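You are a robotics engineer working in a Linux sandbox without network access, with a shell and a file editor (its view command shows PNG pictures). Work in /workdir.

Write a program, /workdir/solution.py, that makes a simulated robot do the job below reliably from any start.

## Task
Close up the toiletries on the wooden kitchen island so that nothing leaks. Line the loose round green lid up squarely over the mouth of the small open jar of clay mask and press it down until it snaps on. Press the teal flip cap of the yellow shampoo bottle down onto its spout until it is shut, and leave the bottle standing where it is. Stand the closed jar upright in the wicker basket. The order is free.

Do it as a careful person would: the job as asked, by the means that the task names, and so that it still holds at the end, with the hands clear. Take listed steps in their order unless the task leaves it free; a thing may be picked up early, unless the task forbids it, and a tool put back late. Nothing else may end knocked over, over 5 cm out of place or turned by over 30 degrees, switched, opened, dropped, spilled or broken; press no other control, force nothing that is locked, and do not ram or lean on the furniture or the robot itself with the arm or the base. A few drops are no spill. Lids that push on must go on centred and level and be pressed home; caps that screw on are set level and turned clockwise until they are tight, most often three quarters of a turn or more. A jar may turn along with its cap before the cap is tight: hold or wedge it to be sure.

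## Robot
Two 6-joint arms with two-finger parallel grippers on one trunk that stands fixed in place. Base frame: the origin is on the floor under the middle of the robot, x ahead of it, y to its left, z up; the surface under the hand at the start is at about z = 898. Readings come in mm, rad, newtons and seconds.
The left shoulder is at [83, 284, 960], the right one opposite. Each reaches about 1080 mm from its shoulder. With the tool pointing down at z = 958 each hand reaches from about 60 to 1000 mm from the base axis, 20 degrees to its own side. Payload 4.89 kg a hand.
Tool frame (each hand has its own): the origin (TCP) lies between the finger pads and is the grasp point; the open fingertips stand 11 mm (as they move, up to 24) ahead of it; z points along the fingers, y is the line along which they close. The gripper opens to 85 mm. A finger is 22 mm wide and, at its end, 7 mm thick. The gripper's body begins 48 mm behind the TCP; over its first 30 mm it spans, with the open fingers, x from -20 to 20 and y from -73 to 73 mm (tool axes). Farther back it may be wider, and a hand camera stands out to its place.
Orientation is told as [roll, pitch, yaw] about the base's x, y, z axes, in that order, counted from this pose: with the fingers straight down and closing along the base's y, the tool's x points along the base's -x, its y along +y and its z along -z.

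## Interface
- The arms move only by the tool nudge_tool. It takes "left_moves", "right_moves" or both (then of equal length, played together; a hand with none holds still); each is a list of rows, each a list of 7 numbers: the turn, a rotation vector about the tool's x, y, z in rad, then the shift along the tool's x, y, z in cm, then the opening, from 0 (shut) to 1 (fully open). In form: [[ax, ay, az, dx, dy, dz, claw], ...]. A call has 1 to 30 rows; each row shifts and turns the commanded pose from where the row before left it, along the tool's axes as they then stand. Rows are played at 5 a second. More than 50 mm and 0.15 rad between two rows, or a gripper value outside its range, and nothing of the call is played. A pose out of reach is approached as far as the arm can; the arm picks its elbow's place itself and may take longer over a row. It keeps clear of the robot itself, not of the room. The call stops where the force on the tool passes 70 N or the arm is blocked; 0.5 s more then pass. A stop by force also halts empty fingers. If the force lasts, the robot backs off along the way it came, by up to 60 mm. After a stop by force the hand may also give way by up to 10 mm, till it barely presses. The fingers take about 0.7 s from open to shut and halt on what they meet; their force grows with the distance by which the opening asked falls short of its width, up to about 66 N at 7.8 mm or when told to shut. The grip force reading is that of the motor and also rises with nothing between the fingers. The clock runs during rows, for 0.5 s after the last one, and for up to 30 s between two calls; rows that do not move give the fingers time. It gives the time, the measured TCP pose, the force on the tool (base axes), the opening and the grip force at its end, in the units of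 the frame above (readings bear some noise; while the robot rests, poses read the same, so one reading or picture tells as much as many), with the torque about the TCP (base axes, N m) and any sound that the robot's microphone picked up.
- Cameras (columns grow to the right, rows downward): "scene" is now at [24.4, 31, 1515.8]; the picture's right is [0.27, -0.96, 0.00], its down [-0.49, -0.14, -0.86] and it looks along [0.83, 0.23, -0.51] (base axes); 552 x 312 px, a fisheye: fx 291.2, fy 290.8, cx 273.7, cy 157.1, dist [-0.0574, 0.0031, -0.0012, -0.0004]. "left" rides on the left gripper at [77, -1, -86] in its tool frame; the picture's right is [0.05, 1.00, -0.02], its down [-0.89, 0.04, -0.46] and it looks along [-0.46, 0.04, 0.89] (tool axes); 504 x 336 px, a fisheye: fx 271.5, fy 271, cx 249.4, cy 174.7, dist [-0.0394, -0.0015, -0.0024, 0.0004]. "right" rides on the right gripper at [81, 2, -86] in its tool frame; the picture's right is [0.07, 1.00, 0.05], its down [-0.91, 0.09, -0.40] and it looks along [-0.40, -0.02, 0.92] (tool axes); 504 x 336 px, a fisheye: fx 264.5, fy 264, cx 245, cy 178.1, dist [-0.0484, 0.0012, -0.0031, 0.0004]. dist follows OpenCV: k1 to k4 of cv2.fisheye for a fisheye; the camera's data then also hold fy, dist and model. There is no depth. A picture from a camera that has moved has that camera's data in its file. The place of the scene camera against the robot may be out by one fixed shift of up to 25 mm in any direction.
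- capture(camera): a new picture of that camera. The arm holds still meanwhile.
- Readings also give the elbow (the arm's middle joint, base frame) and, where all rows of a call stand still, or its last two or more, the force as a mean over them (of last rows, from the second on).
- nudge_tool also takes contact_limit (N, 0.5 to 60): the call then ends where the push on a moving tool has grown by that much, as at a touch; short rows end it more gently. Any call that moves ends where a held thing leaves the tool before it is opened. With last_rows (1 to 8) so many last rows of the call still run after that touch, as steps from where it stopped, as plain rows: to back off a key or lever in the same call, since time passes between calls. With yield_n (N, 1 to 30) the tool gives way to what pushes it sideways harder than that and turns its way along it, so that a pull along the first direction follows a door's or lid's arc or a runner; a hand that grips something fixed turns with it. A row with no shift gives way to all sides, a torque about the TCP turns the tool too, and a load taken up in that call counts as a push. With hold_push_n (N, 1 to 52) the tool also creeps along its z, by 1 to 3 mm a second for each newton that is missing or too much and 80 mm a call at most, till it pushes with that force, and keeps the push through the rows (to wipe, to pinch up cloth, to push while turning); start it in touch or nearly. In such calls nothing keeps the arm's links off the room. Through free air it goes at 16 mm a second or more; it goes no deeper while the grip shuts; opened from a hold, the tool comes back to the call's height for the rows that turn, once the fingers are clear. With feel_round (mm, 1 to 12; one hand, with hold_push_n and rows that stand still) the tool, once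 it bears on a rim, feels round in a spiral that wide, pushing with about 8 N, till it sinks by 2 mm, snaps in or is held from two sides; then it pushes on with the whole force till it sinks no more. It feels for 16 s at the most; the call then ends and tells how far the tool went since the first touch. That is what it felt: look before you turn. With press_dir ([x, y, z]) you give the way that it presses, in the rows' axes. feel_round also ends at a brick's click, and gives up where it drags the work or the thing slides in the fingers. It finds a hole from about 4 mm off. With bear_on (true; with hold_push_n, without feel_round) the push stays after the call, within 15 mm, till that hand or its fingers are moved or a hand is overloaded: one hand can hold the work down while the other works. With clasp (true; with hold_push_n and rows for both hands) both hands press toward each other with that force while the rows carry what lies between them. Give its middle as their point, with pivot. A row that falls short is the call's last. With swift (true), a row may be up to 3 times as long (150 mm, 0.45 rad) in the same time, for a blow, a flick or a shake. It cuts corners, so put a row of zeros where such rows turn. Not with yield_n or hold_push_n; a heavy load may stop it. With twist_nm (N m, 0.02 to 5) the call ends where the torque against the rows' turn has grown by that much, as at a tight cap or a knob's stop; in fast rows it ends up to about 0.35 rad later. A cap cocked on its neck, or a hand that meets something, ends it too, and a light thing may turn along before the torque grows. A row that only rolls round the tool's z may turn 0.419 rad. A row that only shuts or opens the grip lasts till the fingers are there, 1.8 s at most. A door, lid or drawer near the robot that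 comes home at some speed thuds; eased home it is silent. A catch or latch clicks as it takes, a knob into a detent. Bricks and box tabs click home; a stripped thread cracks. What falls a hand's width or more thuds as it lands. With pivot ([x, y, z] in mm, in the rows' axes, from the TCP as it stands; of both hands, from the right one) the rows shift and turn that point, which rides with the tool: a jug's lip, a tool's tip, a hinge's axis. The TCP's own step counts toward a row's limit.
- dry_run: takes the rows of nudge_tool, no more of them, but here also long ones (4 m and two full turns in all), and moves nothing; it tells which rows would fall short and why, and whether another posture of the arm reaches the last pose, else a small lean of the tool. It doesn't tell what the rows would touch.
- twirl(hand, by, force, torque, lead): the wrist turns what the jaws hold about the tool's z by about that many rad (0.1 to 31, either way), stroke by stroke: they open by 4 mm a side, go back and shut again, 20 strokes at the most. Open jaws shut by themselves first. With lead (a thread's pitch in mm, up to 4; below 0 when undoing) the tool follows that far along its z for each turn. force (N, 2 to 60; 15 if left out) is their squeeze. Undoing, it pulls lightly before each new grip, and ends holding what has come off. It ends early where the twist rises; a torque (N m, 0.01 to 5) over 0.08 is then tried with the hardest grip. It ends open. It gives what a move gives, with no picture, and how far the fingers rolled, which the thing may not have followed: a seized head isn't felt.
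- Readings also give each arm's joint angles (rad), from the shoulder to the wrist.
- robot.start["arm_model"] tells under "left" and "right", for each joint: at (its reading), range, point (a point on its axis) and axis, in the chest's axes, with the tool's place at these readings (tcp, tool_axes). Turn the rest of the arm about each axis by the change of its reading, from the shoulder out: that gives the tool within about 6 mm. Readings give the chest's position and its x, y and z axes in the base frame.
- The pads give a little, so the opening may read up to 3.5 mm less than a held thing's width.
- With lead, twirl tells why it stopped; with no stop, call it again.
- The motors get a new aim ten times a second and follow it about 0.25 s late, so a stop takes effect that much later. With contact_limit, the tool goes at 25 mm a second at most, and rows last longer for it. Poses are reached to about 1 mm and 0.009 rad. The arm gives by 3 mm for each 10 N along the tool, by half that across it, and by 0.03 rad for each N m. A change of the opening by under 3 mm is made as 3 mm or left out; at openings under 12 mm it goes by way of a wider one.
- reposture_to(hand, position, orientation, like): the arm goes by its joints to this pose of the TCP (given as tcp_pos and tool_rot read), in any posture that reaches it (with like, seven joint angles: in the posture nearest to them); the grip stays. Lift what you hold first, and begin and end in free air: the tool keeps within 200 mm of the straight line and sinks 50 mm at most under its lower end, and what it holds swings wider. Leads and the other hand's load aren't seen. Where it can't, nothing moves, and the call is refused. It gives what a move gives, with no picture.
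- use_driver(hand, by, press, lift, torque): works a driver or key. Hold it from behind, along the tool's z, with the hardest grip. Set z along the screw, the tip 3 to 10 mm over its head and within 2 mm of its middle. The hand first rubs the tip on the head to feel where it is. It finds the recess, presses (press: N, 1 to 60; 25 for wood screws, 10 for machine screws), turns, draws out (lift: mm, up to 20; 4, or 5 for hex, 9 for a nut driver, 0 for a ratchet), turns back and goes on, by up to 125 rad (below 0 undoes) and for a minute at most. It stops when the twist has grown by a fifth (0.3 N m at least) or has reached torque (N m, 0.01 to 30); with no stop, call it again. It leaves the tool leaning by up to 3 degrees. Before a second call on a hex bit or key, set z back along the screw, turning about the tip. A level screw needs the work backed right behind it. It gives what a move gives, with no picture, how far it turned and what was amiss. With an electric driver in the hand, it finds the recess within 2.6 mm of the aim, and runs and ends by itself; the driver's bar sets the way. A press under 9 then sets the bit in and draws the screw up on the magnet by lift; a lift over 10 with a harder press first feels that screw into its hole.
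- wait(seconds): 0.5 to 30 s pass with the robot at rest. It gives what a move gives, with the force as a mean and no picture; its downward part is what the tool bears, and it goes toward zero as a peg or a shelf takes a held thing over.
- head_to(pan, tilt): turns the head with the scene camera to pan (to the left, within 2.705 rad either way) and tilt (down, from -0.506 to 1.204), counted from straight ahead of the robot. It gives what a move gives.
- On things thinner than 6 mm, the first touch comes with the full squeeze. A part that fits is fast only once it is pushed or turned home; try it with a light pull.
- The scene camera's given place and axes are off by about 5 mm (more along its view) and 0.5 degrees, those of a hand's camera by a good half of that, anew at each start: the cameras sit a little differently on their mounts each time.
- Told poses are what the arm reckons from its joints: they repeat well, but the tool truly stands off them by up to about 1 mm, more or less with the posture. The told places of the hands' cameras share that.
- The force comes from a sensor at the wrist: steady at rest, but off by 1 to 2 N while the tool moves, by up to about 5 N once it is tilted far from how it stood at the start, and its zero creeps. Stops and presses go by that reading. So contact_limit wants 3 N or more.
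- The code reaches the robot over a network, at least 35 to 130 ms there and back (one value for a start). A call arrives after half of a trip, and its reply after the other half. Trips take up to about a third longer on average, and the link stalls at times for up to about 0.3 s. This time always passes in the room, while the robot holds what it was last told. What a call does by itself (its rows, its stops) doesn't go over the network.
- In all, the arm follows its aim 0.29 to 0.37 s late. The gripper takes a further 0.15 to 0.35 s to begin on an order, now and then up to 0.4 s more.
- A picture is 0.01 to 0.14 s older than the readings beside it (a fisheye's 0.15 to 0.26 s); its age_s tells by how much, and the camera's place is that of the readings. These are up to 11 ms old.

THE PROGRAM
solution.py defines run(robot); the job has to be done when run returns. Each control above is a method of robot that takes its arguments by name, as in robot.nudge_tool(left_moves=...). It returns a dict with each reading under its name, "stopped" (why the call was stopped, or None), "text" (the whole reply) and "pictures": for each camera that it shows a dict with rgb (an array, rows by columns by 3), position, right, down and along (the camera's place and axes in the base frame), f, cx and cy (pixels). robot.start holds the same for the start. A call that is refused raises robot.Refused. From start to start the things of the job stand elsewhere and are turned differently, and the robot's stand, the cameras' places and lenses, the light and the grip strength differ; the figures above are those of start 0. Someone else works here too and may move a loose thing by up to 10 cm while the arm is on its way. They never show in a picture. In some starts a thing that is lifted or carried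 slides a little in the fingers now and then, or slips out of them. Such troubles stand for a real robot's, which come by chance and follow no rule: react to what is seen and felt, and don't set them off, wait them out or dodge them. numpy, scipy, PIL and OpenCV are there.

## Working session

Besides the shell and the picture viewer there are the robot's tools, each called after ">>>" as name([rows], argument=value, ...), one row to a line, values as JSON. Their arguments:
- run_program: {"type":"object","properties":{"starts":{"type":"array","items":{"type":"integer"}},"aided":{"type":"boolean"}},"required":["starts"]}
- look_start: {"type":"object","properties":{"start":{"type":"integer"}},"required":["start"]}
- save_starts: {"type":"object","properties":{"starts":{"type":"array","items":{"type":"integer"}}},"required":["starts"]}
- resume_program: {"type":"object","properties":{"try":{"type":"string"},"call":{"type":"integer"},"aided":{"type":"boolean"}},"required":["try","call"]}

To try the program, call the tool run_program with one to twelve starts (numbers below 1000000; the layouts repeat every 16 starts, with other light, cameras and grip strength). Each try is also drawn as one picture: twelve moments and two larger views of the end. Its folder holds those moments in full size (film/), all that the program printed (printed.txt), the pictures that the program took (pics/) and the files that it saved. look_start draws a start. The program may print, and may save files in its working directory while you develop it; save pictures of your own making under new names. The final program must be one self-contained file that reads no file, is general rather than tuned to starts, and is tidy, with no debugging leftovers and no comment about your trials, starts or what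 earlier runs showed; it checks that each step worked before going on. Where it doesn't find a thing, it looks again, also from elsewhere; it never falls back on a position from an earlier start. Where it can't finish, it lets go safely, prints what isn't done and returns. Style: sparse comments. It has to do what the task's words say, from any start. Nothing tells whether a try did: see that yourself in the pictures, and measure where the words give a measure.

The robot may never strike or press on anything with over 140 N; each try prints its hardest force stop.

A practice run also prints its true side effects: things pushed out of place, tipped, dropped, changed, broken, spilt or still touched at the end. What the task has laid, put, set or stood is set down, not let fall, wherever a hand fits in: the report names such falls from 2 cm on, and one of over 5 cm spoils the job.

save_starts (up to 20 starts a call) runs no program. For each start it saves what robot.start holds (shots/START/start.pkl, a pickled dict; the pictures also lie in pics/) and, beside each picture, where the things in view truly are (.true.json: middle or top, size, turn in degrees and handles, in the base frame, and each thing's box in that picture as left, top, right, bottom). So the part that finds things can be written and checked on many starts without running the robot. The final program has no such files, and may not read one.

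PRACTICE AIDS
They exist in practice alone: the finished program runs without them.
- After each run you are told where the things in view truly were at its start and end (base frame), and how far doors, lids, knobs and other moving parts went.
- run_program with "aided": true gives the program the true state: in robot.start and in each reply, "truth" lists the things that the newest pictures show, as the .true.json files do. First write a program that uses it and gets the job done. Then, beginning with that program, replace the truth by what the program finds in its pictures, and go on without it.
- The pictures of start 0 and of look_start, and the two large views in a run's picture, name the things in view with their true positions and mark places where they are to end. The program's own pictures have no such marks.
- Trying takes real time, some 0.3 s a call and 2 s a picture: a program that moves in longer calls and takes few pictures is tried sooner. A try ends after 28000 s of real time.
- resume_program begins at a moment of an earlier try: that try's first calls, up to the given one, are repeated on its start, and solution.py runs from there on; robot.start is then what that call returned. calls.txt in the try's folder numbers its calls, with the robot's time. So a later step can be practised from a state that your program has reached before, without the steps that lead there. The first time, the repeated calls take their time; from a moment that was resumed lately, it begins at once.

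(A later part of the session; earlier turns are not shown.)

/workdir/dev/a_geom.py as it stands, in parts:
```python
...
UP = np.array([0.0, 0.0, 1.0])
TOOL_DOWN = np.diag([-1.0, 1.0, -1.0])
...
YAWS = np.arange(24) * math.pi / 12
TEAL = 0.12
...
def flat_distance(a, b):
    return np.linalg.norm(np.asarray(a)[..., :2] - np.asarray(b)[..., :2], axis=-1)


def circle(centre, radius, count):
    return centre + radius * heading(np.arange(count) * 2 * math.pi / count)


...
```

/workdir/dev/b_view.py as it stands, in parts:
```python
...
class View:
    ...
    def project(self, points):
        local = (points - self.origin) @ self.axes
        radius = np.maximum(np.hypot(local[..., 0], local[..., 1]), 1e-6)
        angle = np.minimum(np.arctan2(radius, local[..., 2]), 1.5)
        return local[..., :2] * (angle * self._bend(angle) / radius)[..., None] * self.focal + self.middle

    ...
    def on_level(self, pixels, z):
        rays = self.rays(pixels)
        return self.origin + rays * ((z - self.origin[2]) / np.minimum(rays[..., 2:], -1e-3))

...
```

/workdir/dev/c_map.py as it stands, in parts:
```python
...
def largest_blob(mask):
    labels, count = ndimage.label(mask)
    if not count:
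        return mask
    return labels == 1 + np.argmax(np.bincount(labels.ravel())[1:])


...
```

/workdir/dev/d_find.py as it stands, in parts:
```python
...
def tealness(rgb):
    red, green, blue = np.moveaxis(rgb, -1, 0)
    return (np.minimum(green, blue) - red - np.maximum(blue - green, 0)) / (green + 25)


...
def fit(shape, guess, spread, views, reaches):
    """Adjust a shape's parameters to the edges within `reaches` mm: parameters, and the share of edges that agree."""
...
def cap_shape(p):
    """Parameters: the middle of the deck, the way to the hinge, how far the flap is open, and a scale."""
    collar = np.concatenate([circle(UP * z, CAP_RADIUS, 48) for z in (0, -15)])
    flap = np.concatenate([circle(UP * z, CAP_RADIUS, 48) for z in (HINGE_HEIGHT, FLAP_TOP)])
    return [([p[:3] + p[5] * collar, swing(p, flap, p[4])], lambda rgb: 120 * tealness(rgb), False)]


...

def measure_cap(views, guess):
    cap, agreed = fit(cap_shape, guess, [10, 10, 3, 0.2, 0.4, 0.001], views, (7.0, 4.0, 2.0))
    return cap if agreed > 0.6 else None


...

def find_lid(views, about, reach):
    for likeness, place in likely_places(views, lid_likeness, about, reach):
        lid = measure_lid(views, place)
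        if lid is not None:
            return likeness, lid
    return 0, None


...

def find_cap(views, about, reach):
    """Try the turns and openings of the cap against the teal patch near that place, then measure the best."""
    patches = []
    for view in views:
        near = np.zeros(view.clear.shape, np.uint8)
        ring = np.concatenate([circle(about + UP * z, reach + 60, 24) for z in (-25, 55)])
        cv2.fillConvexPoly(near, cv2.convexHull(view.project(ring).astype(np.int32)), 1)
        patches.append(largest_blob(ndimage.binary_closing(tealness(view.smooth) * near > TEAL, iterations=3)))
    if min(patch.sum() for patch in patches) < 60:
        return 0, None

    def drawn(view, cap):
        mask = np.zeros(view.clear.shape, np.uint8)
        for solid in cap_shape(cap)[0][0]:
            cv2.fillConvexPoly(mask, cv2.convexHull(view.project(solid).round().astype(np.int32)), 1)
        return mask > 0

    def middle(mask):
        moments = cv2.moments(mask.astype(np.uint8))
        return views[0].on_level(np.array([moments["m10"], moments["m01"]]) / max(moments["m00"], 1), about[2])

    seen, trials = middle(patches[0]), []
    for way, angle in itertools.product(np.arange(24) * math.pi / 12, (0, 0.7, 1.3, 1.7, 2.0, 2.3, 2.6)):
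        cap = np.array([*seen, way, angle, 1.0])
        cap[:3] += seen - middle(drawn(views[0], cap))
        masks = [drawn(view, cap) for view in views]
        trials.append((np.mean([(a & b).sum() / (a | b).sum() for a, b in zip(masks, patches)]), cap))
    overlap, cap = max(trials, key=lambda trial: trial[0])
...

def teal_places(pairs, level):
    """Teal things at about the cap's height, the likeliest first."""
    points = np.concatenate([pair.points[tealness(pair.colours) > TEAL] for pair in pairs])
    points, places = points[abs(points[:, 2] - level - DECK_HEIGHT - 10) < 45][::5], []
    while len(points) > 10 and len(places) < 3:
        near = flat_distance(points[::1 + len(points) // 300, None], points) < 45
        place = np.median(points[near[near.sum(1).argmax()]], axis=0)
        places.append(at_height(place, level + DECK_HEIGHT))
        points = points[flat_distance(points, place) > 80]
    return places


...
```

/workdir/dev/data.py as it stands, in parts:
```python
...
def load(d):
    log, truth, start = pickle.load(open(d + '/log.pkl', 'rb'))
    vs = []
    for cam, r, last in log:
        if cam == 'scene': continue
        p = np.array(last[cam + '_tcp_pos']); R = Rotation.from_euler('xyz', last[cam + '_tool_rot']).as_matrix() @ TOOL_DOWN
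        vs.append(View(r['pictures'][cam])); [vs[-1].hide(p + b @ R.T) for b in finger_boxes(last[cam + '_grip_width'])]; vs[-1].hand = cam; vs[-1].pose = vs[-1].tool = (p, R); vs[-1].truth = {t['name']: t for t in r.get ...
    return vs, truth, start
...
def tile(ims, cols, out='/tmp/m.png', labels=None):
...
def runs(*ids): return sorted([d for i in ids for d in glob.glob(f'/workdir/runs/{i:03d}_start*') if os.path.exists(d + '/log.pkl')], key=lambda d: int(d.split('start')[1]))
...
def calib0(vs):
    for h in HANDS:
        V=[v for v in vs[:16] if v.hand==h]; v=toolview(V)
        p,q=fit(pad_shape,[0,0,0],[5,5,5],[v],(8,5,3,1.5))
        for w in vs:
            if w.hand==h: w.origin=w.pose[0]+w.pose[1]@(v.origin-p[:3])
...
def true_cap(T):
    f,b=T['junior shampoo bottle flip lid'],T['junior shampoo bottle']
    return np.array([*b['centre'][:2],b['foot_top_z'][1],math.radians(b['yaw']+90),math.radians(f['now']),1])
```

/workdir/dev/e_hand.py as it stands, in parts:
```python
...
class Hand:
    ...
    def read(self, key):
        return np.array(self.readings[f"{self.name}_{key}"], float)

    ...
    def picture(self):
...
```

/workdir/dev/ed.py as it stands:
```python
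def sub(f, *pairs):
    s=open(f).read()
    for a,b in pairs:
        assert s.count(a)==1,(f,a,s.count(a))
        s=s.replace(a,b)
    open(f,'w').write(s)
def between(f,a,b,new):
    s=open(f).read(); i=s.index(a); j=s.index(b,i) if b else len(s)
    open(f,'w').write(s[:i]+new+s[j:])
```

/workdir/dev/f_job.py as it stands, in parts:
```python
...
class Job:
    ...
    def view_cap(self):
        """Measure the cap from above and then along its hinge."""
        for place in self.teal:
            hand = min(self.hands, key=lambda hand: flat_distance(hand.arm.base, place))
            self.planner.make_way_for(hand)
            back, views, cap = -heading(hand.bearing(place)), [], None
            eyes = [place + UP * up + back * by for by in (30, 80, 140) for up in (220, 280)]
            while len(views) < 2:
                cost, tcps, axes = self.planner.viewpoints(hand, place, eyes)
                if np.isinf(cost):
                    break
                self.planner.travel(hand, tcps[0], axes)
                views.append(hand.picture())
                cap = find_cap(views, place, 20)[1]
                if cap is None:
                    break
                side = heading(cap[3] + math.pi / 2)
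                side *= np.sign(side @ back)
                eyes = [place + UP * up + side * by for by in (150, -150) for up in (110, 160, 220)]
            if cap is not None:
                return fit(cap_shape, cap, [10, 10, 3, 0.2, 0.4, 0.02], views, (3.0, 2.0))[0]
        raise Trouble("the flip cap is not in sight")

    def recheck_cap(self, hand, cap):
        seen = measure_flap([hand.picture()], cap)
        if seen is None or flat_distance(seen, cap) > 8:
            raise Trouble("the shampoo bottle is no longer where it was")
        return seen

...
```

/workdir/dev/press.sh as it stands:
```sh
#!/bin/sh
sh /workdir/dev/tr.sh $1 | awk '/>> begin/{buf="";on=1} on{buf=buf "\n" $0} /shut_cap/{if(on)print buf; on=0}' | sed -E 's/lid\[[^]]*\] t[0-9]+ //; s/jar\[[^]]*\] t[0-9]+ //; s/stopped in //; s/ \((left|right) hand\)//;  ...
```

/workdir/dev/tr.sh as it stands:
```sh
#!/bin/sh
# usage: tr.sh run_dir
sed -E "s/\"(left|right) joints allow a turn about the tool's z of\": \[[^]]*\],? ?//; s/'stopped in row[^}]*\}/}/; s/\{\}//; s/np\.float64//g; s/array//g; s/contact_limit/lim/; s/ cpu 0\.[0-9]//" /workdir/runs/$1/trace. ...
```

```bash
cd /workdir && for s in 32 33 34 35 36 37 38 39 42 45 46 47; do echo == $s; sh dev/tr.sh 018_start$s | awk '/ pic /{t=$NF; p=$3} /recheck_cap \(|view_cap/{match($0,/\), \(\[[^]]*\]/); printf "%s%s:%s%s ", ($2=="view_cap"?"V":""), p, t, substr($0,RSTART+4,RLENGTH-4)} />> begin/{printf "\n B%s ", substr($3,3,1)} /shut_cap/{printf " %s\n", $1}' | sed 's/\[ *[-0-9.]* *, */=/g; s/\]//g' | head -16; done
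```

```text
== 32
V17:t110.0=109.4 
 Bl 18:t110.0=0.  19:t110.0=0.  20:t110.0=108.4 21:t92.1=0.  
 Bl 22:t92.1=89.1  !!
V39:t4.5  !!
V55:t4.5  !!
V71:t4.5  !!
V87:t4.5  !!

 Bl == 33
V17:t129.9=127.8 
 Bl 18:t129.9=128.5 19:t129.9=127.2 20:t129.9=125.7 21:t102.2=0.  
 Bl 22:t102.2=101.3 23:t102.2=100.9  !!
V41:t102.2=100.3 
 Bl 42:t102.2=99.  43:t102.2=99.7 44:t102.2=99.6 45:t16.9=4.8 
 Bl 46:t16.9=2.1 47:t5.2=0.   !!
V65:t5.2=1.  
 Br 66:t5.2=0.7 67:t-0.0=0.   >>
== 34
V17:t106.6=107.4 
 Bl 18:t106.6=0.  19:t106.6=0.  20:t106.6=0.  21:t87.5=0.  
 Bl 22:t87.5=85.  23:t37.8=32.1  !!
V41:t37.8=35.5 
 Bl 42:t37.8=36.9 43:t37.8=35.3 44:t37.8=35.9 45:t18.6=19.1 
 Bl 46:t18.6=18.5 47:t-0.0=5.5  >>

 Bl == 35
V17:t129.7=128.8 
 Bl 18:t129.7=0.  19:t129.7=0.  20:t129.7=0.  21:t109.4=0.  
 Bl 22:t109.4=104.1 23:t109.4=108.5  !!
V41:t109.4=109.2 
 Bl 42:t109.4=0. 43:t109.4=0. 44:t109.4=0. 45:t90.9=0. 
 Bl 46:t90.9=0. 47:t90.9=91.5  !!
V65:t90.9=91.3 
 Bl 66:t90.9=0.  67:t90.9=0.  68:t90.9=0.  69:t18.7=12.6 
 Bl 70:t18.7=16.2 71:t0.0=0.   >>

 Bl == 36
V17:t131.2=129.6 
 Bl 18:t131.2=0.  19:t131.2=0.  20:t131.2=127.7 21:t104.3=105.1 
 Bl 22:t104.3=101.4 23:t104.3=102.8 24:t104.3=102.9 25:t86.5=85.3 
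 Bl 26:t86.5=86.  27:t86.5=85.7 28:t86.5=85.9 29:t17.8=12.4 
 Bl 30:t17.8=4.6 31:t-0.0=0.   >>

 Br == 37
V17:t146.3=145.6 
 Bl 18:t146.3=0.  19:t146.3=0.  20:t146.3=132.3 21:t110.9=0.  
 Bl 22:t110.9=109.1 23:t110.9=109.   !!
V41:t110.9=109.3 
 Bl 42:t110.9=0.  43:t110.9=108.1 44:t110.9=108.2 45:t90.6=91.1 
 Bl 46:t90.6=0.  47:t90.6=88.7 48:t90.6=89.5 49:t13.6=3.6 
 Bl 50:t13.6=8.  51:t-0.0=0.   >>

 Bl == 38
V17:t148.3=146.6 
 Bl 18:t148.3=0.  19:t148.3=0.  20:t148.3=144.2 21:t110.7=113.  
 Bl 22:t110.7=110.  23:t110.7=109.6 24:t110.7=110.2 25:t91.1=92.7 
 Bl 26:t91.1=0. 27:t91.1=91.  28:t91.1=90.8 29:t17.5=10.9 
 Bl 30:t17.5=14.7 31:t-0.0=0.   >>

 Bl == 39
V17:t148.0=146.1 
 Bl 18:t148.0=136.8 19:t148.0=0.  20:t148.0=142.1 21:t111.5=0.  
 Bl 22:t111.5=108.7 23:t111.5=109.8  !!
V41:t111.5=112.4 
 Bl 42:t111.5=0.  43:t111.5=0.  44:t111.5=107.5 45:t90.2=0.  
 Bl 46:t90.2=89.2 47:t91.0=89.8  !!
V65:t91.0=91.  
 Bl 66:t91.0=90.8 67:t91.0=0.  68:t91.0=90.8 69:t13.7=12.  
 Bl 70:t13.7=6.5 71:t-0.0=0.   >>

 Bl == 42
V17:t103.3=103.  
 Bl 18:t103.3=101.3 19:t103.3=101.5 20:t103.3=0.  21:t94.5=94.  
 Bl 22:t94.5=94.1 23:t94.5=93.1 24:t94.5=93.2 25:t21.3=13.6 
 Bl 26:t21.3=17.3 27:t5.3=0.8  !!
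V45:t5.3=3.4 
 Br 46:t5.3=0.  47:t5.3=0.   !!
V65:t5.3=1.9 
 Br 66:t5.3=0.  67:t5.3=0.   !!
V85:t5.3=1.6 
 Br 86:t5.3=0.  87:t5.3=0.   !!
V105:t5.3=2.7 
 Br 106:t5.3=0.  107:t5.3=0.   !!

 Br == 45
V17:t139.2=137.9 
 Bl 18:t139.2=0.  19:t139.2=135.6 20:t139.2=0.  21:t110.9=116.2 
 Bl 22:t110.9=107.8 23:t110.9=107.8 24:t110.9=107.6 25:t97.9=92.9 
 Bl 26:t97.9=95.2 27:t97.9=95.  28:t97.9=94.9 29:t19.4=4.4 
 Br 30:t19.4=14.6 31:t-0.0=0.   >>

 Br == 46
V17:t104.9=105.  
 Bl 18:t104.9=0.  19:t104.9=0.  20:t104.9=103.3 21:t87.5=0.  
 Bl 22:t87.5=85.  23:t85.8=82.6  !!
V41:t85.8=86.1 
 Bl 42:t85.8=85.9 43:t85.8=86.2 44:t85.8=85.6 45:t15.8=14.7 
 Bl 46:t15.8=14.5 47:t-0.0=0.  >>

 Bl == 47
V17:t138.9=138.4 
 Bl 18:t138.9=0.  19:t138.9=137.3 20:t138.9=135.4 21:t104.7=106.6 
 Bl 22:t104.7=103.  23:t104.7=103.3 24:t104.7=103.1 25:t86.5=86.5 
 Bl 26:t86.5=84.8 27:t86.5=85.7 28:t86.5=86.1 29:t18.0=9.3 
 Bl 30:t18.0=12.4 31:t-0.0=0.   >>
```

```bash
cd /workdir && python3 -c "
import json;
for t in json.load(open('shots/100/pics/000_scene.true.json')) if isinstance(json.load(open('shots/100/pics/000_scene.true.json')),list) else json.load(open('shots/100/pics/000_scene.true.json'))['things']:
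    if 'shampoo' in t['name']: print(t)
"; sh dev/tr.sh 018_start35 | awk '/>> shut_cap/{on=1} on' | sed -E 's/ bot\[.*//; s/stopped in //; s/ \((left|right) hand\)//; s/9999+[0-9]*//;s/0000+[0-9]*//' | awk '/>> back_off/{print;skip=1} /take_stock/{skip=0} !skip' | cut -c1-190 | head -110
```

```text
{'name': 'junior shampoo bottle flip lid', 'centre': [856.0, 63.0, 1101.0], 'handles': [[865.0, 71.0, 1121.0]], 'moves': 'turns', 'axis': [-0.65, 0.76, 0.0], 'pivot': [843.0, 52.0, 1088.0], 'now': 131.2, 'shut_open': [0.0, 150.0], 'box': [249, 21, 262, 35]}
  >> shut_cap None cpu 4.0
  >> best_hold ('left', 'lid', 0.0)
  >> best_hold ('left', 'lid', 0.0)
258 t436 l 15  [ 568.3  -42.  1017.8] F [-0.1 -0.5 -0.4] w 85.2  
260 pic 72 lid[570.0, -45.0, 899.0] t0 jar[815.0, 282.0, 919.0] t0 flap[941.0, 263.0, 1095.0] t0.0
  >> look None
  >> sight (3.5, {'jar': ([815.6, 282.8, 948.8]), 'lid': ([569.4, -44.8, 902.5])}, {'lid': 1.0, 'jar': 1.0})
261 t441 l 14 {'lim': 8} [570.1 -44.2 951.7] F [-0.4 -0.7 -0.6] w 85.2  
263 pic 73 lid[570.0, -45.0, 899.0] t0 jar[815.0, 282.0, 919.0] t0 flap[941.0, 263.0, 1095.0] t0.0
  >> look None
  >> sight (0.4, {'jar': ([815.6, 282.8, 948.8]), 'lid': ([569.4, -45.2, 902.8])}, {'lid': 1.0, 'jar': 1.0})
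  >> sight (0.2, {'jar': ([815.6, 282.8, 948.8]), 'lid': ([569.4, -45. , 902.6])}, {'lid': 1.001, 'jar': 1.0})
264 t448 l 29 {'lim': 4} [568.7 -45.2 905.7] F [0.5 0.6 0.6] w 85.2  row 26: touch
265 t449 l 1  [568.6 -45.1 912.6] F [ 0.8 -0.1 -0.2] w 85.2  
266 t451 l 1  [568.6 -45.1 912.9] F [ 1.  -0.1 -0.2] w 70.7  
267 t454 l 10  [ 568.5  -45.  1023.1] F [ 0.2  0.1 -0.2] w 70.4  
269 pic 74 lid[569.0, -46.0, 1005.0] t0 jar[815.0, 282.0, 919.0] t0 flap[941.0, 263.0, 1095.0] t0.0
  >> look (([ 0.5,  0.2, 15.1]), ([  0.9,   0.1, -57.3]), ([ 568.6,  -45.6, 1007.8]))
  >> take None
270 t457 l 21  [ 661.7   32.  1058.2] F [-0.1  0.4 -0.3] w 18.4 {'heard': 'thud'} row 6: the held thing left the tool
  !! put_lid_on the arm was stopped on its way: row 6: the held thing left the tool; the commanded pose is now the measured one
  !! close_jar the arm was stopped on its way: row 6: the held thing left the tool; the commanded pose is now the measured one
271 t459 l 1  [ 661.7   31.7 1058.5] F [ 0.2  0.2 -0.1] w 85.2  
272 t461 l 4  [ 661.2   32.  1108.3] F [ 0.5 -0.3 -0.2] w 85.2  
  >> back_off None
  >> take_stock (898.3, {'jar': ([814.9, 282.9, 946.7]), 'lid': ([666.1,  22.7, 900.9])}, [([ 938.4,  256.5, 1092.8])]) cpu 5.3
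  >> survey None cpu 10.1
  >> best_hold ('left', 'lid', 0.0)
  >> best_hold ('left', 'lid', 0.0)
323 t536 r 22  [ 328.5 -518.2 1338.1] F [ 0.4 -0.7  0. ] w 85.2  
324 t542 l 24  [ 665.2   22.8 1018.5] F [ 0.3 -0.7 -0.7] w 85.2  
326 pic 91 lid[668.0, 20.0, 899.0] t0 jar[815.0, 282.0, 919.0] t0
  >> look None
  >> sight (2.7, {'jar': ([814.9, 282.9, 946.7]), 'lid': ([667.9,  20.7, 902.5])}, {'lid': 1.001, 'jar': 1.0})
327 t547 l 14 {'lim': 8} [667.   21.1 952.8] F [ 0.5 -0.3  0.2] w 85.2  
329 pic 92 lid[668.0, 20.0, 899.0] t0 jar[815.0, 282.0, 919.0] t0
  >> look None
  >> sight (0.4, {'jar': ([814.9, 282.9, 946.7]), 'lid': ([667.6,  20.5, 902.8])}, {'lid': 1.001, 'jar': 1.0})
  >> sight (0.1, {'jar': ([814.9, 282.9, 946.7]), 'lid': ([667.7,  20.6, 902.7])}, {'lid': 1.001, 'jar': 1.0})
330 t554 l 29 {'lim': 4} [667.4  21.  905.6] F [ 1.  -0.3  1.4] w 85.2  row 27: touch
331 t555 l 1  [667.3  20.9 913.3] F [ 0.9 -0.3 -0.5] w 85.2  
332 t558 l 1  [667.2  20.9 913.4] F [0.6 0.2 0.2] w 70.4  
333 t560 l 10  [ 667.4   20.7 1023.4] F [ 0.7 -0.5 -0.1] w 70.4  
335 pic 93 lid[668.0, 20.0, 1007.0] t0 jar[815.0, 282.0, 919.0] t0
  >> look (([ 0.7,  0.1, 13.3]), ([  0.8,   0.1, -57.3]), ([ 667.5,   19.9, 1009.9]))
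  >> take None
336 t565 l 17  [ 786.9  189.3 1098.2] F [ 0.4 -0.5 -0.1] w 0.0 {'heard': 'thud'} row 10: the held thing left the tool
  !! put_lid_on the arm was stopped on its way: row 10: the held thing left the tool; the commanded pose is now the measured one
  !! close_jar the arm was stopped on its way: row 10: the held thing left the tool; the commanded pose is now the measured one
337 t566 l 4  [ 787.3  189.4 1148.1] F [-0.1 -0.6 -0.3] w 0.0  
  >> back_off None
  >> take_stock (899.0, {'jar': ([814.1, 282.5, 948.4]), 'lid': ([854.2, 135.9, 900.7])}, [([ 936.8,  255.8, 1093.5])]) cpu 4.9
  >> survey None cpu 9.6
  >> best_hold ('left', 'lid', 0.0)
  >> best_hold ('left', 'lid', 0.0)
390 t645 r 20  [ 330.  -520.  1339.6] F [ 0.5  0.  -0.5] w 85.2  
391 t652 l 26  [ 853.8  135.2 1018.8] F [ 0.1  0.  -0.2] w 85.2  
393 pic 110 lid[857.0, 132.0, 899.0] t0 jar[815.0, 282.0, 919.0] t0
  >> look None
  >> sight (5.1, {'jar': ([814.1, 282.5, 948.4]), 'lid': ([857.1, 131.8, 902.9])}, {'lid': 1.001, 'jar': 1.0})
394 t657 l 14 {'lim': 8} [857.1 131.4 953.2] F [-0.4 -0.5  0. ] w 85.2  
396 pic 111 lid[857.0, 132.0, 899.0] t0 jar[815.0, 282.0, 919.0] t0
  >> look None
  >> sight (0.3, {'jar': ([814.1, 282.5, 948.4]), 'lid': ([856.9, 132. , 903.2])}, {'lid': 1.001, 'jar': 1.0})
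  >> sight (0.2, {'jar': ([814.1, 282.5, 948.4]), 'lid': ([857. , 131.9, 902.9])}, {'lid': 1.002, 'jar': 1.0})
397 t664 l 30 {'lim': 4} [857.1 131.6 905.7] F [ 0.5 -0.1  0.7] w 85.2  row 27: touch
398 t665 l 1  [857.  131.7 913. ] F [ 0.6 -0.7 -0.2] w 85.2  
399 t667 l 1  [856.7 131.7 912.9] F [ 0.2 -0.6 -0.4] w 71.2  
400 t670 l 10  [ 856.7  131.6 1023.2] F [ 0.5 -0.8  0. ] w 71.2  
402 pic 112 lid[857.0, 132.0, 1010.0] t0 jar[815.0, 282.0, 919.0] t0
  >> look (([-0.2,  0.1, 10. ]), ([  0.6,   0.1, -57.3]), ([ 856.9,  131.7, 1013. ]))
  >> take None
403 t676 l 17  [ 861.1  282.8 1076.8] F [-0.3 -0.6  0.1] w 71.2  
405 pic 113 lid[861.0, 283.0, 1063.0] t1 jar[815.0, 282.0, 919.0] t0
  >> look (([0. , 0.2, 9.8]), ([  0.3,  -0. , -57.3]), ([ 861.,  283., 1067.]))
  >> sight (1.3, {'jar': ([815.4, 282.2, 945.6])}, {'lid': 1.002, 'jar': 1.0})
406 t681 l 19 {'lim': 8} [851.2 282.6 983.8] F [ 0.5 -0.6  0. ] w 71.2  
408 pic 114 lid[851.0, 283.0, 970.0] t1 jar[815.0, 282.0, 919.0] t0
  >> look (([-0.1,  0.3, 10. ]), ([  0.5,  -0. , -57.3]), ([851.2, 282.9, 973.7]))
  >> sight (0.4, {'jar': ([815.1, 282.5, 944.9])}, {'lid': 1.002, 'jar': 1.0})
  >> sight (0.4, {'jar': ([815.5, 282.4, 944.1])}, {'lid': 1.002, 'jar': 1.007})
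409 t686 l 13 {'lim': 5} [815.4 282.2 968. ] F [-1.  -0.7  0. ] w 71.2  
410 t689 l 12 {'lim': 4} [815.5 282.2 957.9] F [ 0.1 -0.7  0.7] w 71.2  row 11: touch
411 t691 l 14 {'lim': 7.} [815.2 282.1 957.8] F [ 0.  -0.7  0.7] w 71.2  row 7: touch
412 t692 l 1  [815.  282.1 956.9] F [ 0.4 -0.4  0. ] w 84.8  
413 t694 l 6  [ 815.   282.8 1046.7] F [ 0.1 -0.4 -0.5] w 84.8  
  >> put_lid_on None cpu 1.3
414 t696 l 1  [ 815.   282.5 1041.3] F [ 0.  -0.6 -0.7] w 84.8  
  >> begin ('left', ([  0.,   0., -10.]), ([-10.,   0.,   0.]), ())
416 pic 115 lid[815.0, 282.0, 944.0] t0 jar[815.0, 282.0, 919.0] t0
417 t699 l 1  [ 815.   282.5 1041.5] F [-0.1 -0.4 -0.5] w 0.0  
418 t701 l 9 {'lim': 6} [ 815.7  282.5 1002.3] F [ 0.2 -0.7  0.4] w 0.0  
419 t705 l 16 {'lim': 6} [815.6 282.3 972.7] F [-0.6 -0.7  4.1] w 0.0  
420 t708 l 17 {'lim': 12.0} [815.9 282.2 972.8] F [-0.4 -0.5  2. ] w 0.0  row 9: touch
421 t712 l 28 {'lim': 24.0} [816.  282.3 971.5] F [-0.9 -0.2  3.2] w 0.0 {'heard': 'snap'} row 17: touch
422 t713 l 5  [ 815.8  282.3 1039.5] F [-0.1 -0.3 -0.5] w 0.0  
423 t715 l 1  [ 815.8  282.2 1039.5] F [ 0.  -0.3 -0.8] w 85.2  
425 pic 116 lid[815.0, 282.0, 943.0] t0 jar[815.0, 282.0, 919.0] t0
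  >> press_lid None
  >> close_jar None cpu 1.8
  >> best_hold ('right', 'jar', -0.8)
  >> best_hold ('right', 'jar', -0.8)
426 t722 l 21  [ 329.5  519.2 1339. ] F [ 0.1 -0.3 -0.1] w 85.2  
427 t729 r 30  [ 870.4   51.6 1202.1] F [-1.1  0.8 -0.4] w 85.2  
428 t731 r 8  [ 814.7  281.8 1053.5] F [-1.2  0.8 -0.5] w 85.2  
430 pic 117 lid[815.0, 282.0, 943.0] t0 jar[815.0, 282.0, 919.0] t0
  >> look None
  >> sight (1.3, {'jar': ([814.9, 282.6, 944.9])}, {'lid': 1.002, 'jar': 1.007})
431 t736 r 15 {'lim': 8} [814.2 281.  983.2] F [-1.4  1.2 -0.6] w 85.2  
433 pic 118 lid[815.0, 282.0, 943.0] t0 jar[815.0, 282.0, 919.0] t0
```

```bash
cd /workdir && cat > dev/grips.py <<'E'
exec(open('/workdir/dev/data.py').read())
for d in runs(*map(int,sys.argv[1:])):
    log,truth,st=pickle.load(open(d+'/log.pkl','rb')); out=[]
    for cam,r,last in log:
        if cam=='scene' or not 50<last[cam+'_grip_width']<80: continue
        T={t['name']:t for t in r.get('truth') or []}
        if 'lid' not in T: continue
        p=np.array(last[cam+'_tcp_pos']); R=Rotation.from_euler('xyz',last[cam+'_tool_rot']).as_matrix()@TOOL_DOWN
        o=(np.array(T['lid']['centre'])+UP*4-p)@R
        j='J' if 'clay mask jar' in T and np.linalg.norm(np.array(T['clay mask jar']['centre'])-T['lid']['centre'])<28 else 'L'
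        out.append(f"{j}{last[cam+'_grip_width']}/{last[cam+'_grasp_force']:.0f}N {o[0]:.0f},{o[2]:.1f} t{T['lid'].get('tilt')}")
    print(d[-11:],' | '.join(out))
E
python3 dev/grips.py 12 16 18; grep -n "left the tool" -B3 -A3 runs/018_start35/calls.txt | head; sed -n '264,272p' runs/018_start35/calls.txt | cut -c1-200
```

```text
/012_start0 L71.9/65N -1,10.0 t0 | L71.9/65N -0,9.7 t1 | L71.9/65N -1,10.3 t1 | J70.7/65N 2,-1.7 t0 | J70.7/65N 2,-2.8 t0 | J70.7/65N 2,-2.7 t0
012_start17 L71.7/80N -0,8.8 t0 | L71.7/80N -0,8.5 t0 | L71.7/80N -0,8.5 t0 | J71.7/79N -2,-2.6 t0 | J71.7/79N -1,-2.4 t0 | J71.7/79N -2,-3.1 t0
012_start18 L71.3/31N -0,9.6 t0 | L71.3/31N -1,9.5 t0 | L71.3/31N -1,9.8 t0 | J71.6/31N 0,-2.4 t0 | J71.6/31N 0,-2.4 t0 | J71.6/30N 0,-2.3 t0
012_start19 L70.7/48N 0,10.1 t0 | L70.7/48N -0,9.9 t0 | L70.7/47N -1,10.7 t0 | J71.2/48N 3,-2.0 t0 | J71.2/47N 4,-1.3 t1 | J71.2/48N 3,-2.1 t1
012_start20 L71.1/85N -1,9.6 t0 | L71.1/85N -1,9.7 t0 | L71.1/85N -1,9.6 t0 | J70.8/91N -1,-3.8 t0 | J70.8/91N -1,-3.1 t0 | J70.8/91N -1,-3.3 t0
016_start20 L62.4/0N 398,24.9 t0 | L62.1/0N 390,38.5 t0 | L62.1/1N 409,5.7 t0 | L61.5/0N 398,14.1 t0 | L62.4/0N 416,4.7 t0 | L72.0/90N 1,9.5 t0 | L70.8/82N 0,9.5 t1 | L70.8/81N -0,9.3 t1 | J70.5/91N -2,-1.6 t0 | J70.5/91N -2,-1.4 t0 | J70.5/92N -1,-1.4 t0
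012_start21 L71.0/20N -0,9.2 t0 | L71.0/20N -0,9.6 t0 | L71.0/20N -0,9.5 t0 | L70.7/18N 1,2.5 t0 | L70.7/19N 0,2.8 t0 | L71.7/20N -1,9.6 t0 | L71.7/20N -2,9.9 t0 | L71.7/20N -2,9.8 t0 | L71.7/20N -1,2.0 t1 | L71.7/20N -1,2.2 t1 | L72.0/20N -0,9.6 t0 | L72.0/19N -1,9.4 t0 | L72.0/20N -1,8.8 t0 | L71.7/19N 0,2.2 t1 | L71.7/19N -1,2.5 t1 | L71.7/20N -1,9.9 t0 | L71.7/20N -1,9.7 t0 | L71.7/20N -1,10.0 t0 | L71.7/19N -1,-0.0 t0 | L71.7/19N -1,0.2 t1 | L71.7/19N -0,9.9 t0 | L71.7/20N 0,10.0 t0 | L71.7/20N 1,9.3 t0 | L71.0/18N 0,3.3 t0 | L71.0/19N 1,3.4 t0
016_start21 L71.0/20N -1,10.2 t0 | L71.0/21N -0,10.2 t1 | L71.0/20N -1,10.2 t1 | J71.0/20N 1,-3.8 t0 | J71.0/19N -1,-3.9 t0 | J71.0/20N -0,-3.5 t0
012_start23 L72.1/66N -1,9.5 t0 | L72.1/66N -1,9.8 t0 | L72.1/66N -1,9.8 t0 | J71.8/67N 1,-0.9 t0 | J71.8/67N 1,-0.6 t1 | J71.8/68N 1,-0.5 t1
012_start24 L71.0/66N -0,8.8 t0 | L71.0/66N -1,9.2 t0 | L71.0/66N -1,9.4 t0 | J71.0/67N -1,-2.3 t0 | J71.0/66N -1,-1.9 t1 | J71.0/65N -1,-2.3 t1
012_start25 L71.7/82N -2,9.8 t0 | L71.7/82N -2,10.4 t0 | L71.7/82N -2,10.3 t0 | J71.7/82N 1,-0.8 t0 | J71.7/82N 2,-0.4 t1 | J71.7/82N 2,-0.4 t1
012_start26 L70.7/79N -1,9.8 t0 | L70.7/79N 0,10.2 t0 | L70.7/79N 0,10.0 t0 | J70.7/80N 2,-2.2 t0 | J70.7/80N 2,-2.5 t1 | J70.7/80N 2,-2.6 t0
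016_start26 L62.3/0N 384,-60.6 t0 | L62.3/0N 373,-48.4 t0 | L62.3/0N 362,-88.1 t0 | L62.3/0N 378,-45.3 t0 | L71.9/80N -2,10.5 t0 | L71.9/80N -1,10.3 t0 | L71.9/80N -2,10.7 t1 | J70.7/80N 2,-2.1 t0 | J70.7/80N 2,-1.7 t1 | J70.7/80N 1,-2.0 t0
012_start28 L70.4/50N -1,10.5 t0 | L70.4/50N -1,9.7 t0 | L70.4/50N -0,9.8 t0 | J71.6/55N 2,-1.6 t0 | J71.6/55N 2,-0.9 t0 | J71.6/55N 2,-0.5 t0
012_start29 L71.4/87N 0,8.9 t0 | L71.0/87N 0,8.9 t0 | L71.0/87N 0,8.8 t0 | J71.0/87N -0,-4.1 t0 | J71.0/87N 0,-5.1 t0 | J71.0/87N -0,-4.5 t0
016_start29 L62.4/0N 395,-37.1 t0 | L62.4/0N 396,-36.9 t0 | L62.4/0N 399,-41.1 t0 | L62.4/0N 395,-37.7 t0 | L71.8/87N 0,9.0 t0 | L71.8/87N 1,8.8 t0 | L71.8/87N 0,8.7 t1 | J71.4/86N -1,-2.9 t0 | J71.4/86N -1,-3.1 t0 | J71.4/86N -1,-2.7 t0
018_start32 L72.1/81N -1,10.0 t0 | L72.1/81N -1,9.3 t0 | L72.1/81N -1,9.1 t0 | J71.6/81N 2,-1.8 t0 | J71.6/80N 2,-1.4 t0 | J71.6/81N 2,-1.6 t0
018_start33 L71.6/47N -1,9.6 t0 | L71.3/46N -1,10.0 t0 | L71.3/45N -1,9.3 t0 | J71.6/48N -0,-0.9 t1 | J71.6/48N -1,-1.4 t1 | J71.6/48N -1,-0.8 t1
018_start34 L71.1/23N 1,8.3 t0 | L71.1/23N 1,8.5 t1 | L71.1/22N 1,8.0 t1 | J71.1/23N 0,-2.1 t0 | J71.1/22N 0,-2.0 t0 | J71.1/23N 1,-1.4 t0
018_start35 L70.4/85N 1,13.9 t0 | L70.4/86N 1,12.2 t0 | L71.2/89N -0,9.0 t0 | L71.2/89N 0,9.8 t1 | L71.2/88N 0,9.7 t1 | J71.2/89N 4,-1.0 t0 | J71.2/88N 4,-1.4 t1 | J71.2/88N 4,-1.6 t1
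018_start36 L71.8/88N 0,9.3 t0 | L70.7/80N 1,9.7 t0 | L70.7/80N 0,9.2 t1 | J70.3/85N -0,-1.8 t0 | J70.3/85N 0,-2.3 t0 | J70.3/85N -0,-1.7 t0
018_start37 L71.2/80N -0,9.9 t0 | L71.2/80N 0,9.7 t0 | L71.2/80N -0,9.8 t0 | J71.2/82N -1,-4.0 t0 | J71.2/82N -1,-4.3 t1 | J71.2/82N -0,-3.5 t1
018_start38 L71.5/80N 0,9.4 t0 | L71.5/80N 0,9.0 t1 | L71.5/80N 0,9.6 t1 | J71.5/80N 3,-1.3 t0 | J71.5/80N 2,-1.4 t1 | J71.5/80N 2,-0.8 t1
018_start39 L71.3/33N 0,9.4 t0 | L71.3/33N 1,10.1 t0 | L71.3/34N 1,9.9 t0 | J71.3/33N 2,-1.3 t0 | J71.3/33N 3,-1.2 t1 | J71.3/34N 3,-1.8 t1
018_start42 L72.0/61N 0,9.6 t0 | L72.0/61N -0,9.4 t1 | L72.0/62N 1,10.0 t1 | J70.7/62N 4,-2.9 t0 | J70.7/62N 4,-2.1 t1 | J70.7/62N 4,-1.6 t0
018_start45 L70.8/38N -2,10.2 t0 | L70.8/38N -2,10.2 t0 | L70.8/38N -2,10.9 t0 | J70.3/38N -1,-0.5 t0 | J70.3/38N -1,-0.7 t0 | J70.3/38N -2,-0.3 t0
018_start46 L71.6/92N 0,9.5 t0 | L70.9/86N 0,10.2 t0 | L70.9/86N -0,9.6 t0 | J70.9/92N 2,-3.0 t0 | J70.9/92N 3,-2.6 t1 | J70.9/92N 2,-2.9 t0
018_start47 L72.0/58N -1,8.8 t0 | L72.0/58N -1,9.5 t0 | L72.0/57N -1,9.2 t0 | J71.5/57N 2,-0.3 t0 | J71.5/58N 2,-0.5 t0 | J71.5/57N 2,-0.6 t1 | J70.8/58N 3,-1.0 t0 | J70.8/58N 4,-0.5 t1 | J70.8/58N 4,-0.8 t1
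264 447.6 s nudge_tool
265 448.6 s nudge_tool
266 451.1 s nudge_tool
267 453.8 s nudge_tool
268 454.9 s wait
269 455.0 s capture
270 457.2 s nudge_tool
271 459.1 s nudge_tool
272 460.7 s nudge_tool
```

View /workdir/runs/018_start35/film.png

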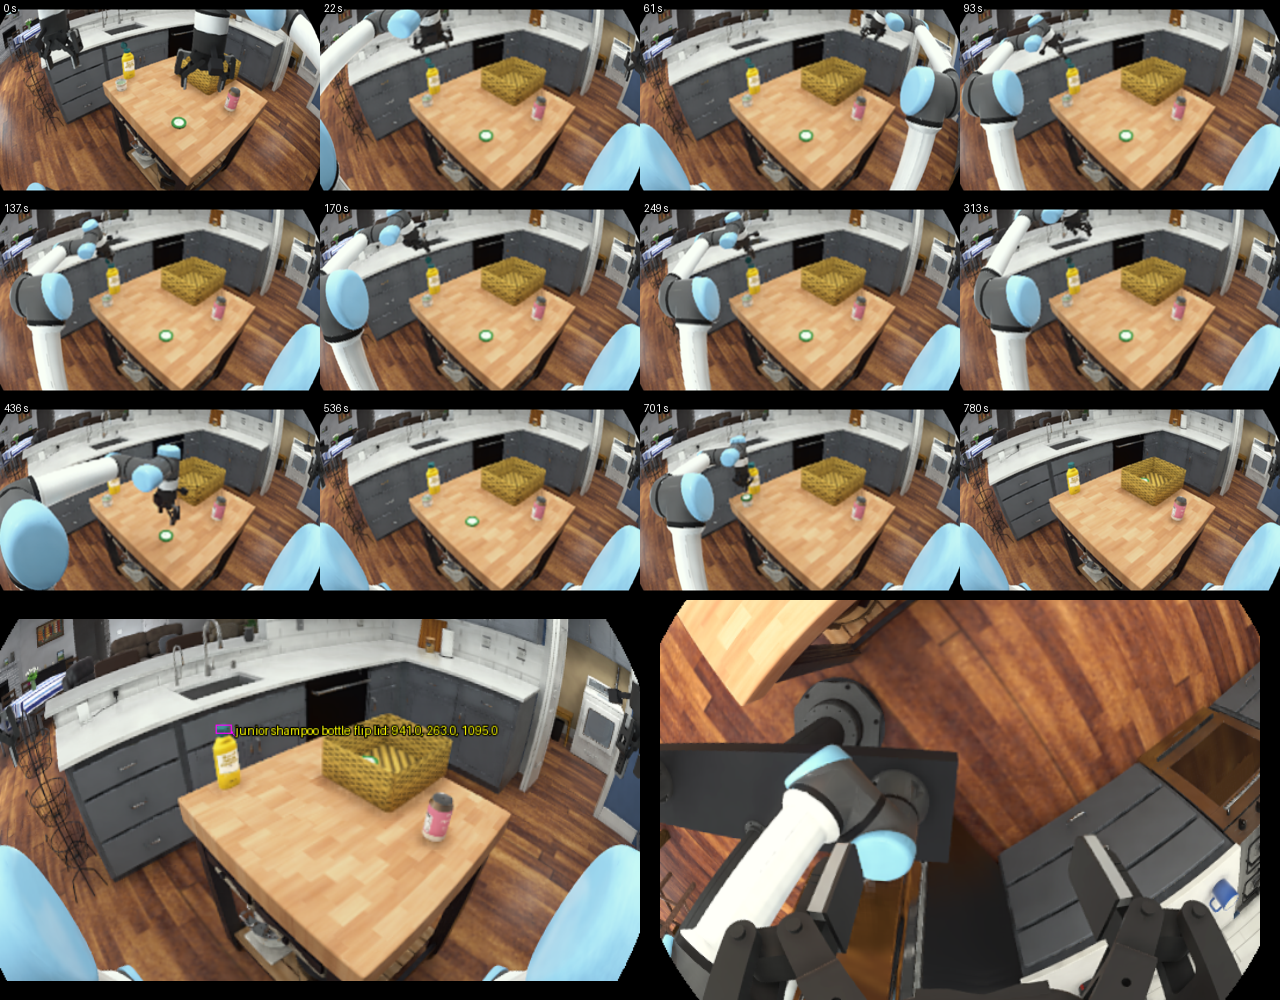

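```bash
cd /workdir && cat > /tmp/e.py <<'E'
exec(open('/workdir/dev/ed.py').read())
F='/workdir/dev/d_find.py'
between(F,'def measure_cap(','def find_lid(','''def teal_patch(view, about, reach):
    near = np.zeros(view.clear.shape, np.uint8)
    ring = np.concatenate([circle(about + UP * z, reach + 60, 24) for z in (-25, 55)])
    cv2.fillConvexPoly(near, cv2.convexHull(view.project(ring).astype(np.int32)), 1)
    teal = tealness(view.smooth) * near > TEAL
    return largest_blob(ndimage.binary_dilation(teal, iterations=8)) & ndimage.binary_closing(teal, iterations=3)


def cap_patch(view, cap):
    patch = np.zeros(view.clear.shape, np.uint8)
    for solid in cap_shape(cap)[0][0]:
        cv2.fillConvexPoly(patch, cv2.convexHull(view.project(solid).round().astype(np.int32)), 1)
    return patch > 0


def overlap(view, patch, cap):
    drawn = cap_patch(view, cap)
    return view.clear[drawn & patch].sum() / max(view.clear[drawn | patch].sum(), 100)


def measure_flap(view, cap):
    """Measure a cap whose place is known, however far its flap is open."""
    patch = teal_patch(view, cap[:3], 20)
    fits = [fit(cap_shape, [*cap[:4], angle, cap[5]], [10, 10, 0.5, 0.01, 0.4, 0.001], [view], (7.0, 4.0, 2.0))[0]
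            for angle in np.arange(0.1, 2.7, 0.35)]
    cap = max(fits, key=lambda cap: overlap(view, patch, cap))
    cap[4] = np.clip(cap[4], 0, 2.62)
    return cap if overlap(view, patch, cap) > 0.6 else None


''')
between(F,'def find_cap(','def teal_places(','''def find_cap(views, about, reach):
    """Try the turns and openings of the cap against the teal patch near that place, then measure the best."""
    patches = [teal_patch(view, about, reach) for view in views]

    def middle(patch):
        moments = cv2.moments(patch.astype(np.uint8))
        return views[0].on_level(np.array([moments["m10"], moments["m01"]]) / max(moments["m00"], 1), about[2])

    def likeness(cap):
        return np.mean([overlap(view, patch, cap) for view, patch in zip(views, patches)])

    seen, trials = middle(patches[0]), []
    for way, angle in itertools.product(YAWS, (0, 0.7, 1.3, 1.7, 2.0, 2.3, 2.6)):
        trials.append(np.array([*seen, way, angle, 1.0]))
        trials[-1][:3] += seen - middle(cap_patch(views[0], trials[-1]))
    cap = fit(cap_shape, max(trials, key=likeness), [10, 10, 3, 0.2, 0.4, 0.001], views, (7.0, 4.0, 2.0))[0]
    return cap if likeness(cap) > 0.6 else None


''')
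sub('/workdir/dev/f_job.py',("find_cap(views, place, 20)[1]","find_cap(views, place, 20)"),("measure_flap([hand.picture()], cap)","measure_flap(hand.picture(), cap)"))
E
python3 /tmp/e.py; cat > dev/flaps.py <<'E'
exec(open('/workdir/dev/data.py').read())
import re, multiprocessing as mp
def one(d):
    vs,T,st=load(d); calib0(vs); tr=open(d+'/trace.txt').read().split('\n'); out=[]; cap=None; bad=[]
    for i,l in enumerate(tr):
        m=re.match(r'\d+ pic (\d+)',l)
        if not m: continue
        k=int(m[1]); v=vs[k]
        if 'junior shampoo bottle flip lid' not in v.truth: continue
        TT={}
        for w in vs[:k+1]: TT.update(w.truth)
        if 'junior shampoo bottle' not in TT: continue
        c=true_cap(TT)
        if '>> view_cap' in tr[i+1]:
            c1=find_cap([vs[k-1]],c[:3]+(8,8,2),20)
            g=find_cap(vs[k-1:k+1],c[:3]+(8,8,2),20)
            if g is None or c1 is None: out.append('VNONE'); continue
            g=fit(cap_shape,g,[10,10,3,.2,.4,.02],vs[k-1:k+1],(3.,2.))[0]
            out.append(f"\n   V{np.round(g[:3]-c[:3],1)} {np.degrees(g[3]-c[3]):.0f} {np.degrees(c[4]):.0f}={np.degrees(g[4]):.0f} o{overlap(v,teal_patch(v,c[:3],20),g):.2f}:")
            if cap is None: cap=g
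        elif 'recheck_cap' in tr[i+1] and cap is not None:
            g=measure_flap(v,cap)
            out.append('NONE' if g is None else f"{np.degrees(c[4]):.0f}={np.degrees(g[4]):.0f}/{flat_distance(g,c):.0f}/{100*overlap(v,teal_patch(v,c[:3],20),g):.0f}"+('!!!' if abs(g[4]-c[4])>.25 or flat_distance(g,c)>3.5 else ''))
    return d[-11:]+' '+' '.join(out)
with mp.Pool(4) as p:
    for r in p.imap(one,runs(*map(int,sys.argv[1:]))): print(r)
E
nproc; OMP_NUM_THREADS=1 python3 dev/flaps.py 17 18
```

```text
2
/017_start6 
   V[-0.6 -0.1 -1. ] -0 148=147 o0.83: 148=147/1/85 148=143/1/88 148=146/0/91 109=116/1/85 109=109/1/82 109=110/1/84 109=109/1/88 91=93/1/79 91=90/1/81 91=91/1/84 91=91/1/86 18=9/1/85 18=15/2/84 -0=0/1/80
017_start20 
   V[ 0.4  0.4 -0.5] -1 131=130 o0.81: 131=128/1/87 131=130/1/89 131=127/1/89 106=109/1/85 106=103/2/86 106=105/1/87 106=105/1/89 91=92/1/82 91=89/1/84 91=89/1/87 91=91/1/88 15=9/1/80 15=3/2/88 -0=0/2/85
017_start21 
   V[-0.2 -0.4 -0.3] -1 146=146 o0.88: 146=148/0/90 146=139/0/91 146=135/0/95 114=122/0/91 114=150/0/85!!! 114=112/0/91 114=112/0/93 97=150/1/85!!! 97=95/0/69 97=95/0/85 97=95/0/82 15=13/1/77 15=6/1/88 -0=0/1/84
017_start25 
   V[-0.8  0.2 -0.5] -1 124=123 o0.88: 124=120/1/92 124=121/1/94 124=119/1/94 99=101/1/89 99=97/1/91 99=97/1/92 99=97/1/94 14=5/1/87 14=5/1/91 -0=0/0/88
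017_start26 
   V[-0.7  0.1 -0. ] 0 103=103 o0.84:
017_start29 
   V[-0.5  0.7 -1. ] -0 139=137 o0.87: 139=140/1/91 139=140/0/92 139=136/1/92 104=109/1/93 104=103/0/90 104=103/0/91 104=103/1/94 90=93/1/91 90=88/0/89 90=88/1/90 90=89/1/93 17=10/0/89 17=10/1/90 -0=0/1/87
018_start32 
   V[-0.3  0.4 -0.4] -1 110=109 o0.89: 110=107/1/94 110=109/1/94 110=108/1/94 92=90/1/94 92=83/0/90 NONE
018_start33 
   V[ 0.3  0.2 -1.2] 0 130=128 o0.79: 130=133/0/89 130=130/0/92 130=126/0/94 102=107/0/87 102=100/0/88 102=101/0/88 
   V[ 0.2  0.4 -0.7] -0 102=100 o0.87: 102=101/0/87 102=101/0/90 102=101/0/93 17=9/0/83 17=15/0/88 5=4/1/88 
   V[-0.2  0.6 -0.8] -42 5=1 o0.84: 5=8/1/90 -0=4/0/88
018_start34 
   V[-1.1  0.7 -2.1] -1 107=107 o0.88: 107=106/1/93 107=106/1/93 107=105/0/94 88=87/1/94 88=85/1/91 38=33/1/91 
   V[-0.9  0.3 -1.5] -1 38=35 o0.90: 38=35/1/90 38=33/0/91 38=34/1/91 19=16/1/90 19=12/1/88 -0=0/1/88
018_start35 
   V[-1.1  0.3  1.5] -1 130=129 o0.80: 130=125/1/90 130=127/1/90 130=124/0/93 109=105/1/91 109=104/1/87 109=108/0/86 
   V[-0.9  0.4  1.5] -1 109=109 o0.79: 109=106/1/85 109=107/1/89 109=106/1/92 91=87/1/87 91=88/1/86 91=89/1/87 
   V[-0.9  0.4  1.1] -1 91=91 o0.77: 91=84/1/88 91=89/0/86 91=89/1/90 19=8/1/86 19=6/1/88 0=0/1/84
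018_start36 
   V[0.6 0.2 0.3] -1 131=129 o0.86: 131=127/2/88 131=129/1/90 131=127/1/89 104=105/0/84 104=101/1/85 104=103/0/86 104=103/0/88 86=85/1/82 86=82/1/83 86=86/0/84 86=86/0/85 18=12/0/77 18=5/2/87 -0=0/2/85
018_start37 
   V[ 1.  -0.4 -1.4] -2 146=146 o0.86: 146=143/1/90 146=139/0/91 146=140/1/94 111=113/1/93 111=109/1/90 111=109/1/90 
   V[ 0.6 -0.9 -1.6] -2 111=109 o0.88: 111=108/1/91 111=108/1/90 111=109/0/92 91=92/1/88 91=89/1/88 91=89/0/89 91=89/0/90 14=5/1/91 14=7/1/89 -0=0/1/87
018_start38 
   V[ 0.1  0.8 -0. ] -1 148=147 o0.85: 148=144/1/85 148=147/1/86 148=147/1/90 111=113/1/86 111=110/1/81 111=110/1/92 111=110/1/92 91=93/1/77 91=91/0/76 91=91/1/81 91=91/1/84 18=11/1/87 18=12/1/90 -0=0/1/85
018_start39 
   V[ 0.8  1.1 -1.1] -1 148=146 o0.89: 148=137/1/89 148=144/1/90 148=142/1/91 112=108/2/91 112=109/1/88 112=110/1/87 
   V[ 0.7  0.3 -1.7] -1 112=112 o0.89: 112=105/1/89 112=110/1/90 112=108/1/90 90=87/2/89 90=85/2/86 91=88/1/85 
   V[ 0.5  0.2 -1.4] -1 91=91 o0.88: 91=89/2/86 91=90/1/86 91=89/1/90 14=6/2/89 14=0/2/86 -0=0/1/83
018_start42 
   V[-1.3 -0.4  1.5] 0 103=103 o0.86: 103=102/1/83 103=102/1/89 103=100/0/93 94=94/1/86 94=89/0/81 94=93/1/85 94=93/1/92 21=14/1/86 21=14/1/90 5=1/1/88 
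   V[-1.   0.   1.9] -39 5=3 o0.85: 5=0/1/84 5=0/1/83 
   V[-0.7  0.3  3.4] -42 5=1 o0.85: 5=0/1/84 5=0/0/83 
   V[-0.8  0.1  2.8] -41 5=2 o0.82: 5=0/1/84 5=0/0/82 
   V[-1.2  0.1  3. ] -40 5=3 o0.80: 5=0/1/84 5=0/1/82
018_start45 
   V[-0.1  0.3  0.4] -0 139=138 o0.93: 139=142/2/86 139=136/1/88 139=136/1/89 111=114/2/90 111=106/2/86 111=108/1/87 111=108/1/90 98=98/2/89 98=95/2/87 98=95/1/85 98=95/1/90 19=5/1/84!!! 19=15/0/92 -0=0/0/88
018_start46 
   V[-0.6  1.3 -0.6] -0 105=105 o0.89: 105=104/2/93 105=104/2/95 105=103/2/95 88=87/2/94 88=85/1/92 86=83/2/93 
   V[-0.9  1.5 -0.2] -1 86=86 o0.90: 86=83/2/93 86=86/1/93 86=86/1/93 16=13/1/94 16=7/2/90 -0=0/2/89
018_start47 
   V[ 0.5  0.2 -1.8] -0 139=138 o0.84: 139=138/0/88 139=137/1/89 139=135/0/91 105=107/0/82 105=103/0/83 105=103/0/88 105=103/0/88 86=87/1/81 86=85/0/85 86=83/1/87 86=86/1/88 18=9/1/85 18=12/0/85 -0=0/1/78
```

```bash
cd /workdir && cat > /tmp/a.py <<'E'
exec(open('/workdir/dev/data.py').read())
ims=[]
for d,ks in (('017_start21',(22,25,26)),('018_start38',(26,))):
    vs,T,st=load('/workdir/runs/'+d); calib0(vs)
    for k in ks:
        v=vs[k]; TT=dict(T); TT.update(v.truth); c=true_cap(TT)
        p=teal_patch(v,c[:3],20); t=tealness(v.smooth); m=cap_patch(v,c)
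        print(np.percentile(t[m],(5,25,50,75,95)),np.percentile(t[p&~m],(25,50,75,95)) if (p&~m).any() else '',(p&~m).sum(),(m&~p).sum(),m.sum())
        im=v.rgb.copy(); im[p^ndimage.binary_erosion(p)]=(255,0,255); im[m^ndimage.binary_erosion(m)]=(255,255,255); im*=(.6+.4*v.clear[...,None])
        ims.append(im)
tile(ims,2)
E
python3 /tmp/a.py
```

```text
[-0.2   0.26  0.32  0.35  0.39] [-0.06 -0.03  0.1   0.29] 9 562 4022
[-0.17  0.21  0.32  0.35  0.39] [-0.06  0.06  0.22  0.32] 12 665 3977
[-0.13  0.27  0.33  0.36  0.42]  0 408 1215
[-0.04  0.11  0.23  0.26  0.3 ] [0.08 0.13 0.19 0.2 ] 20 1158 4461
```

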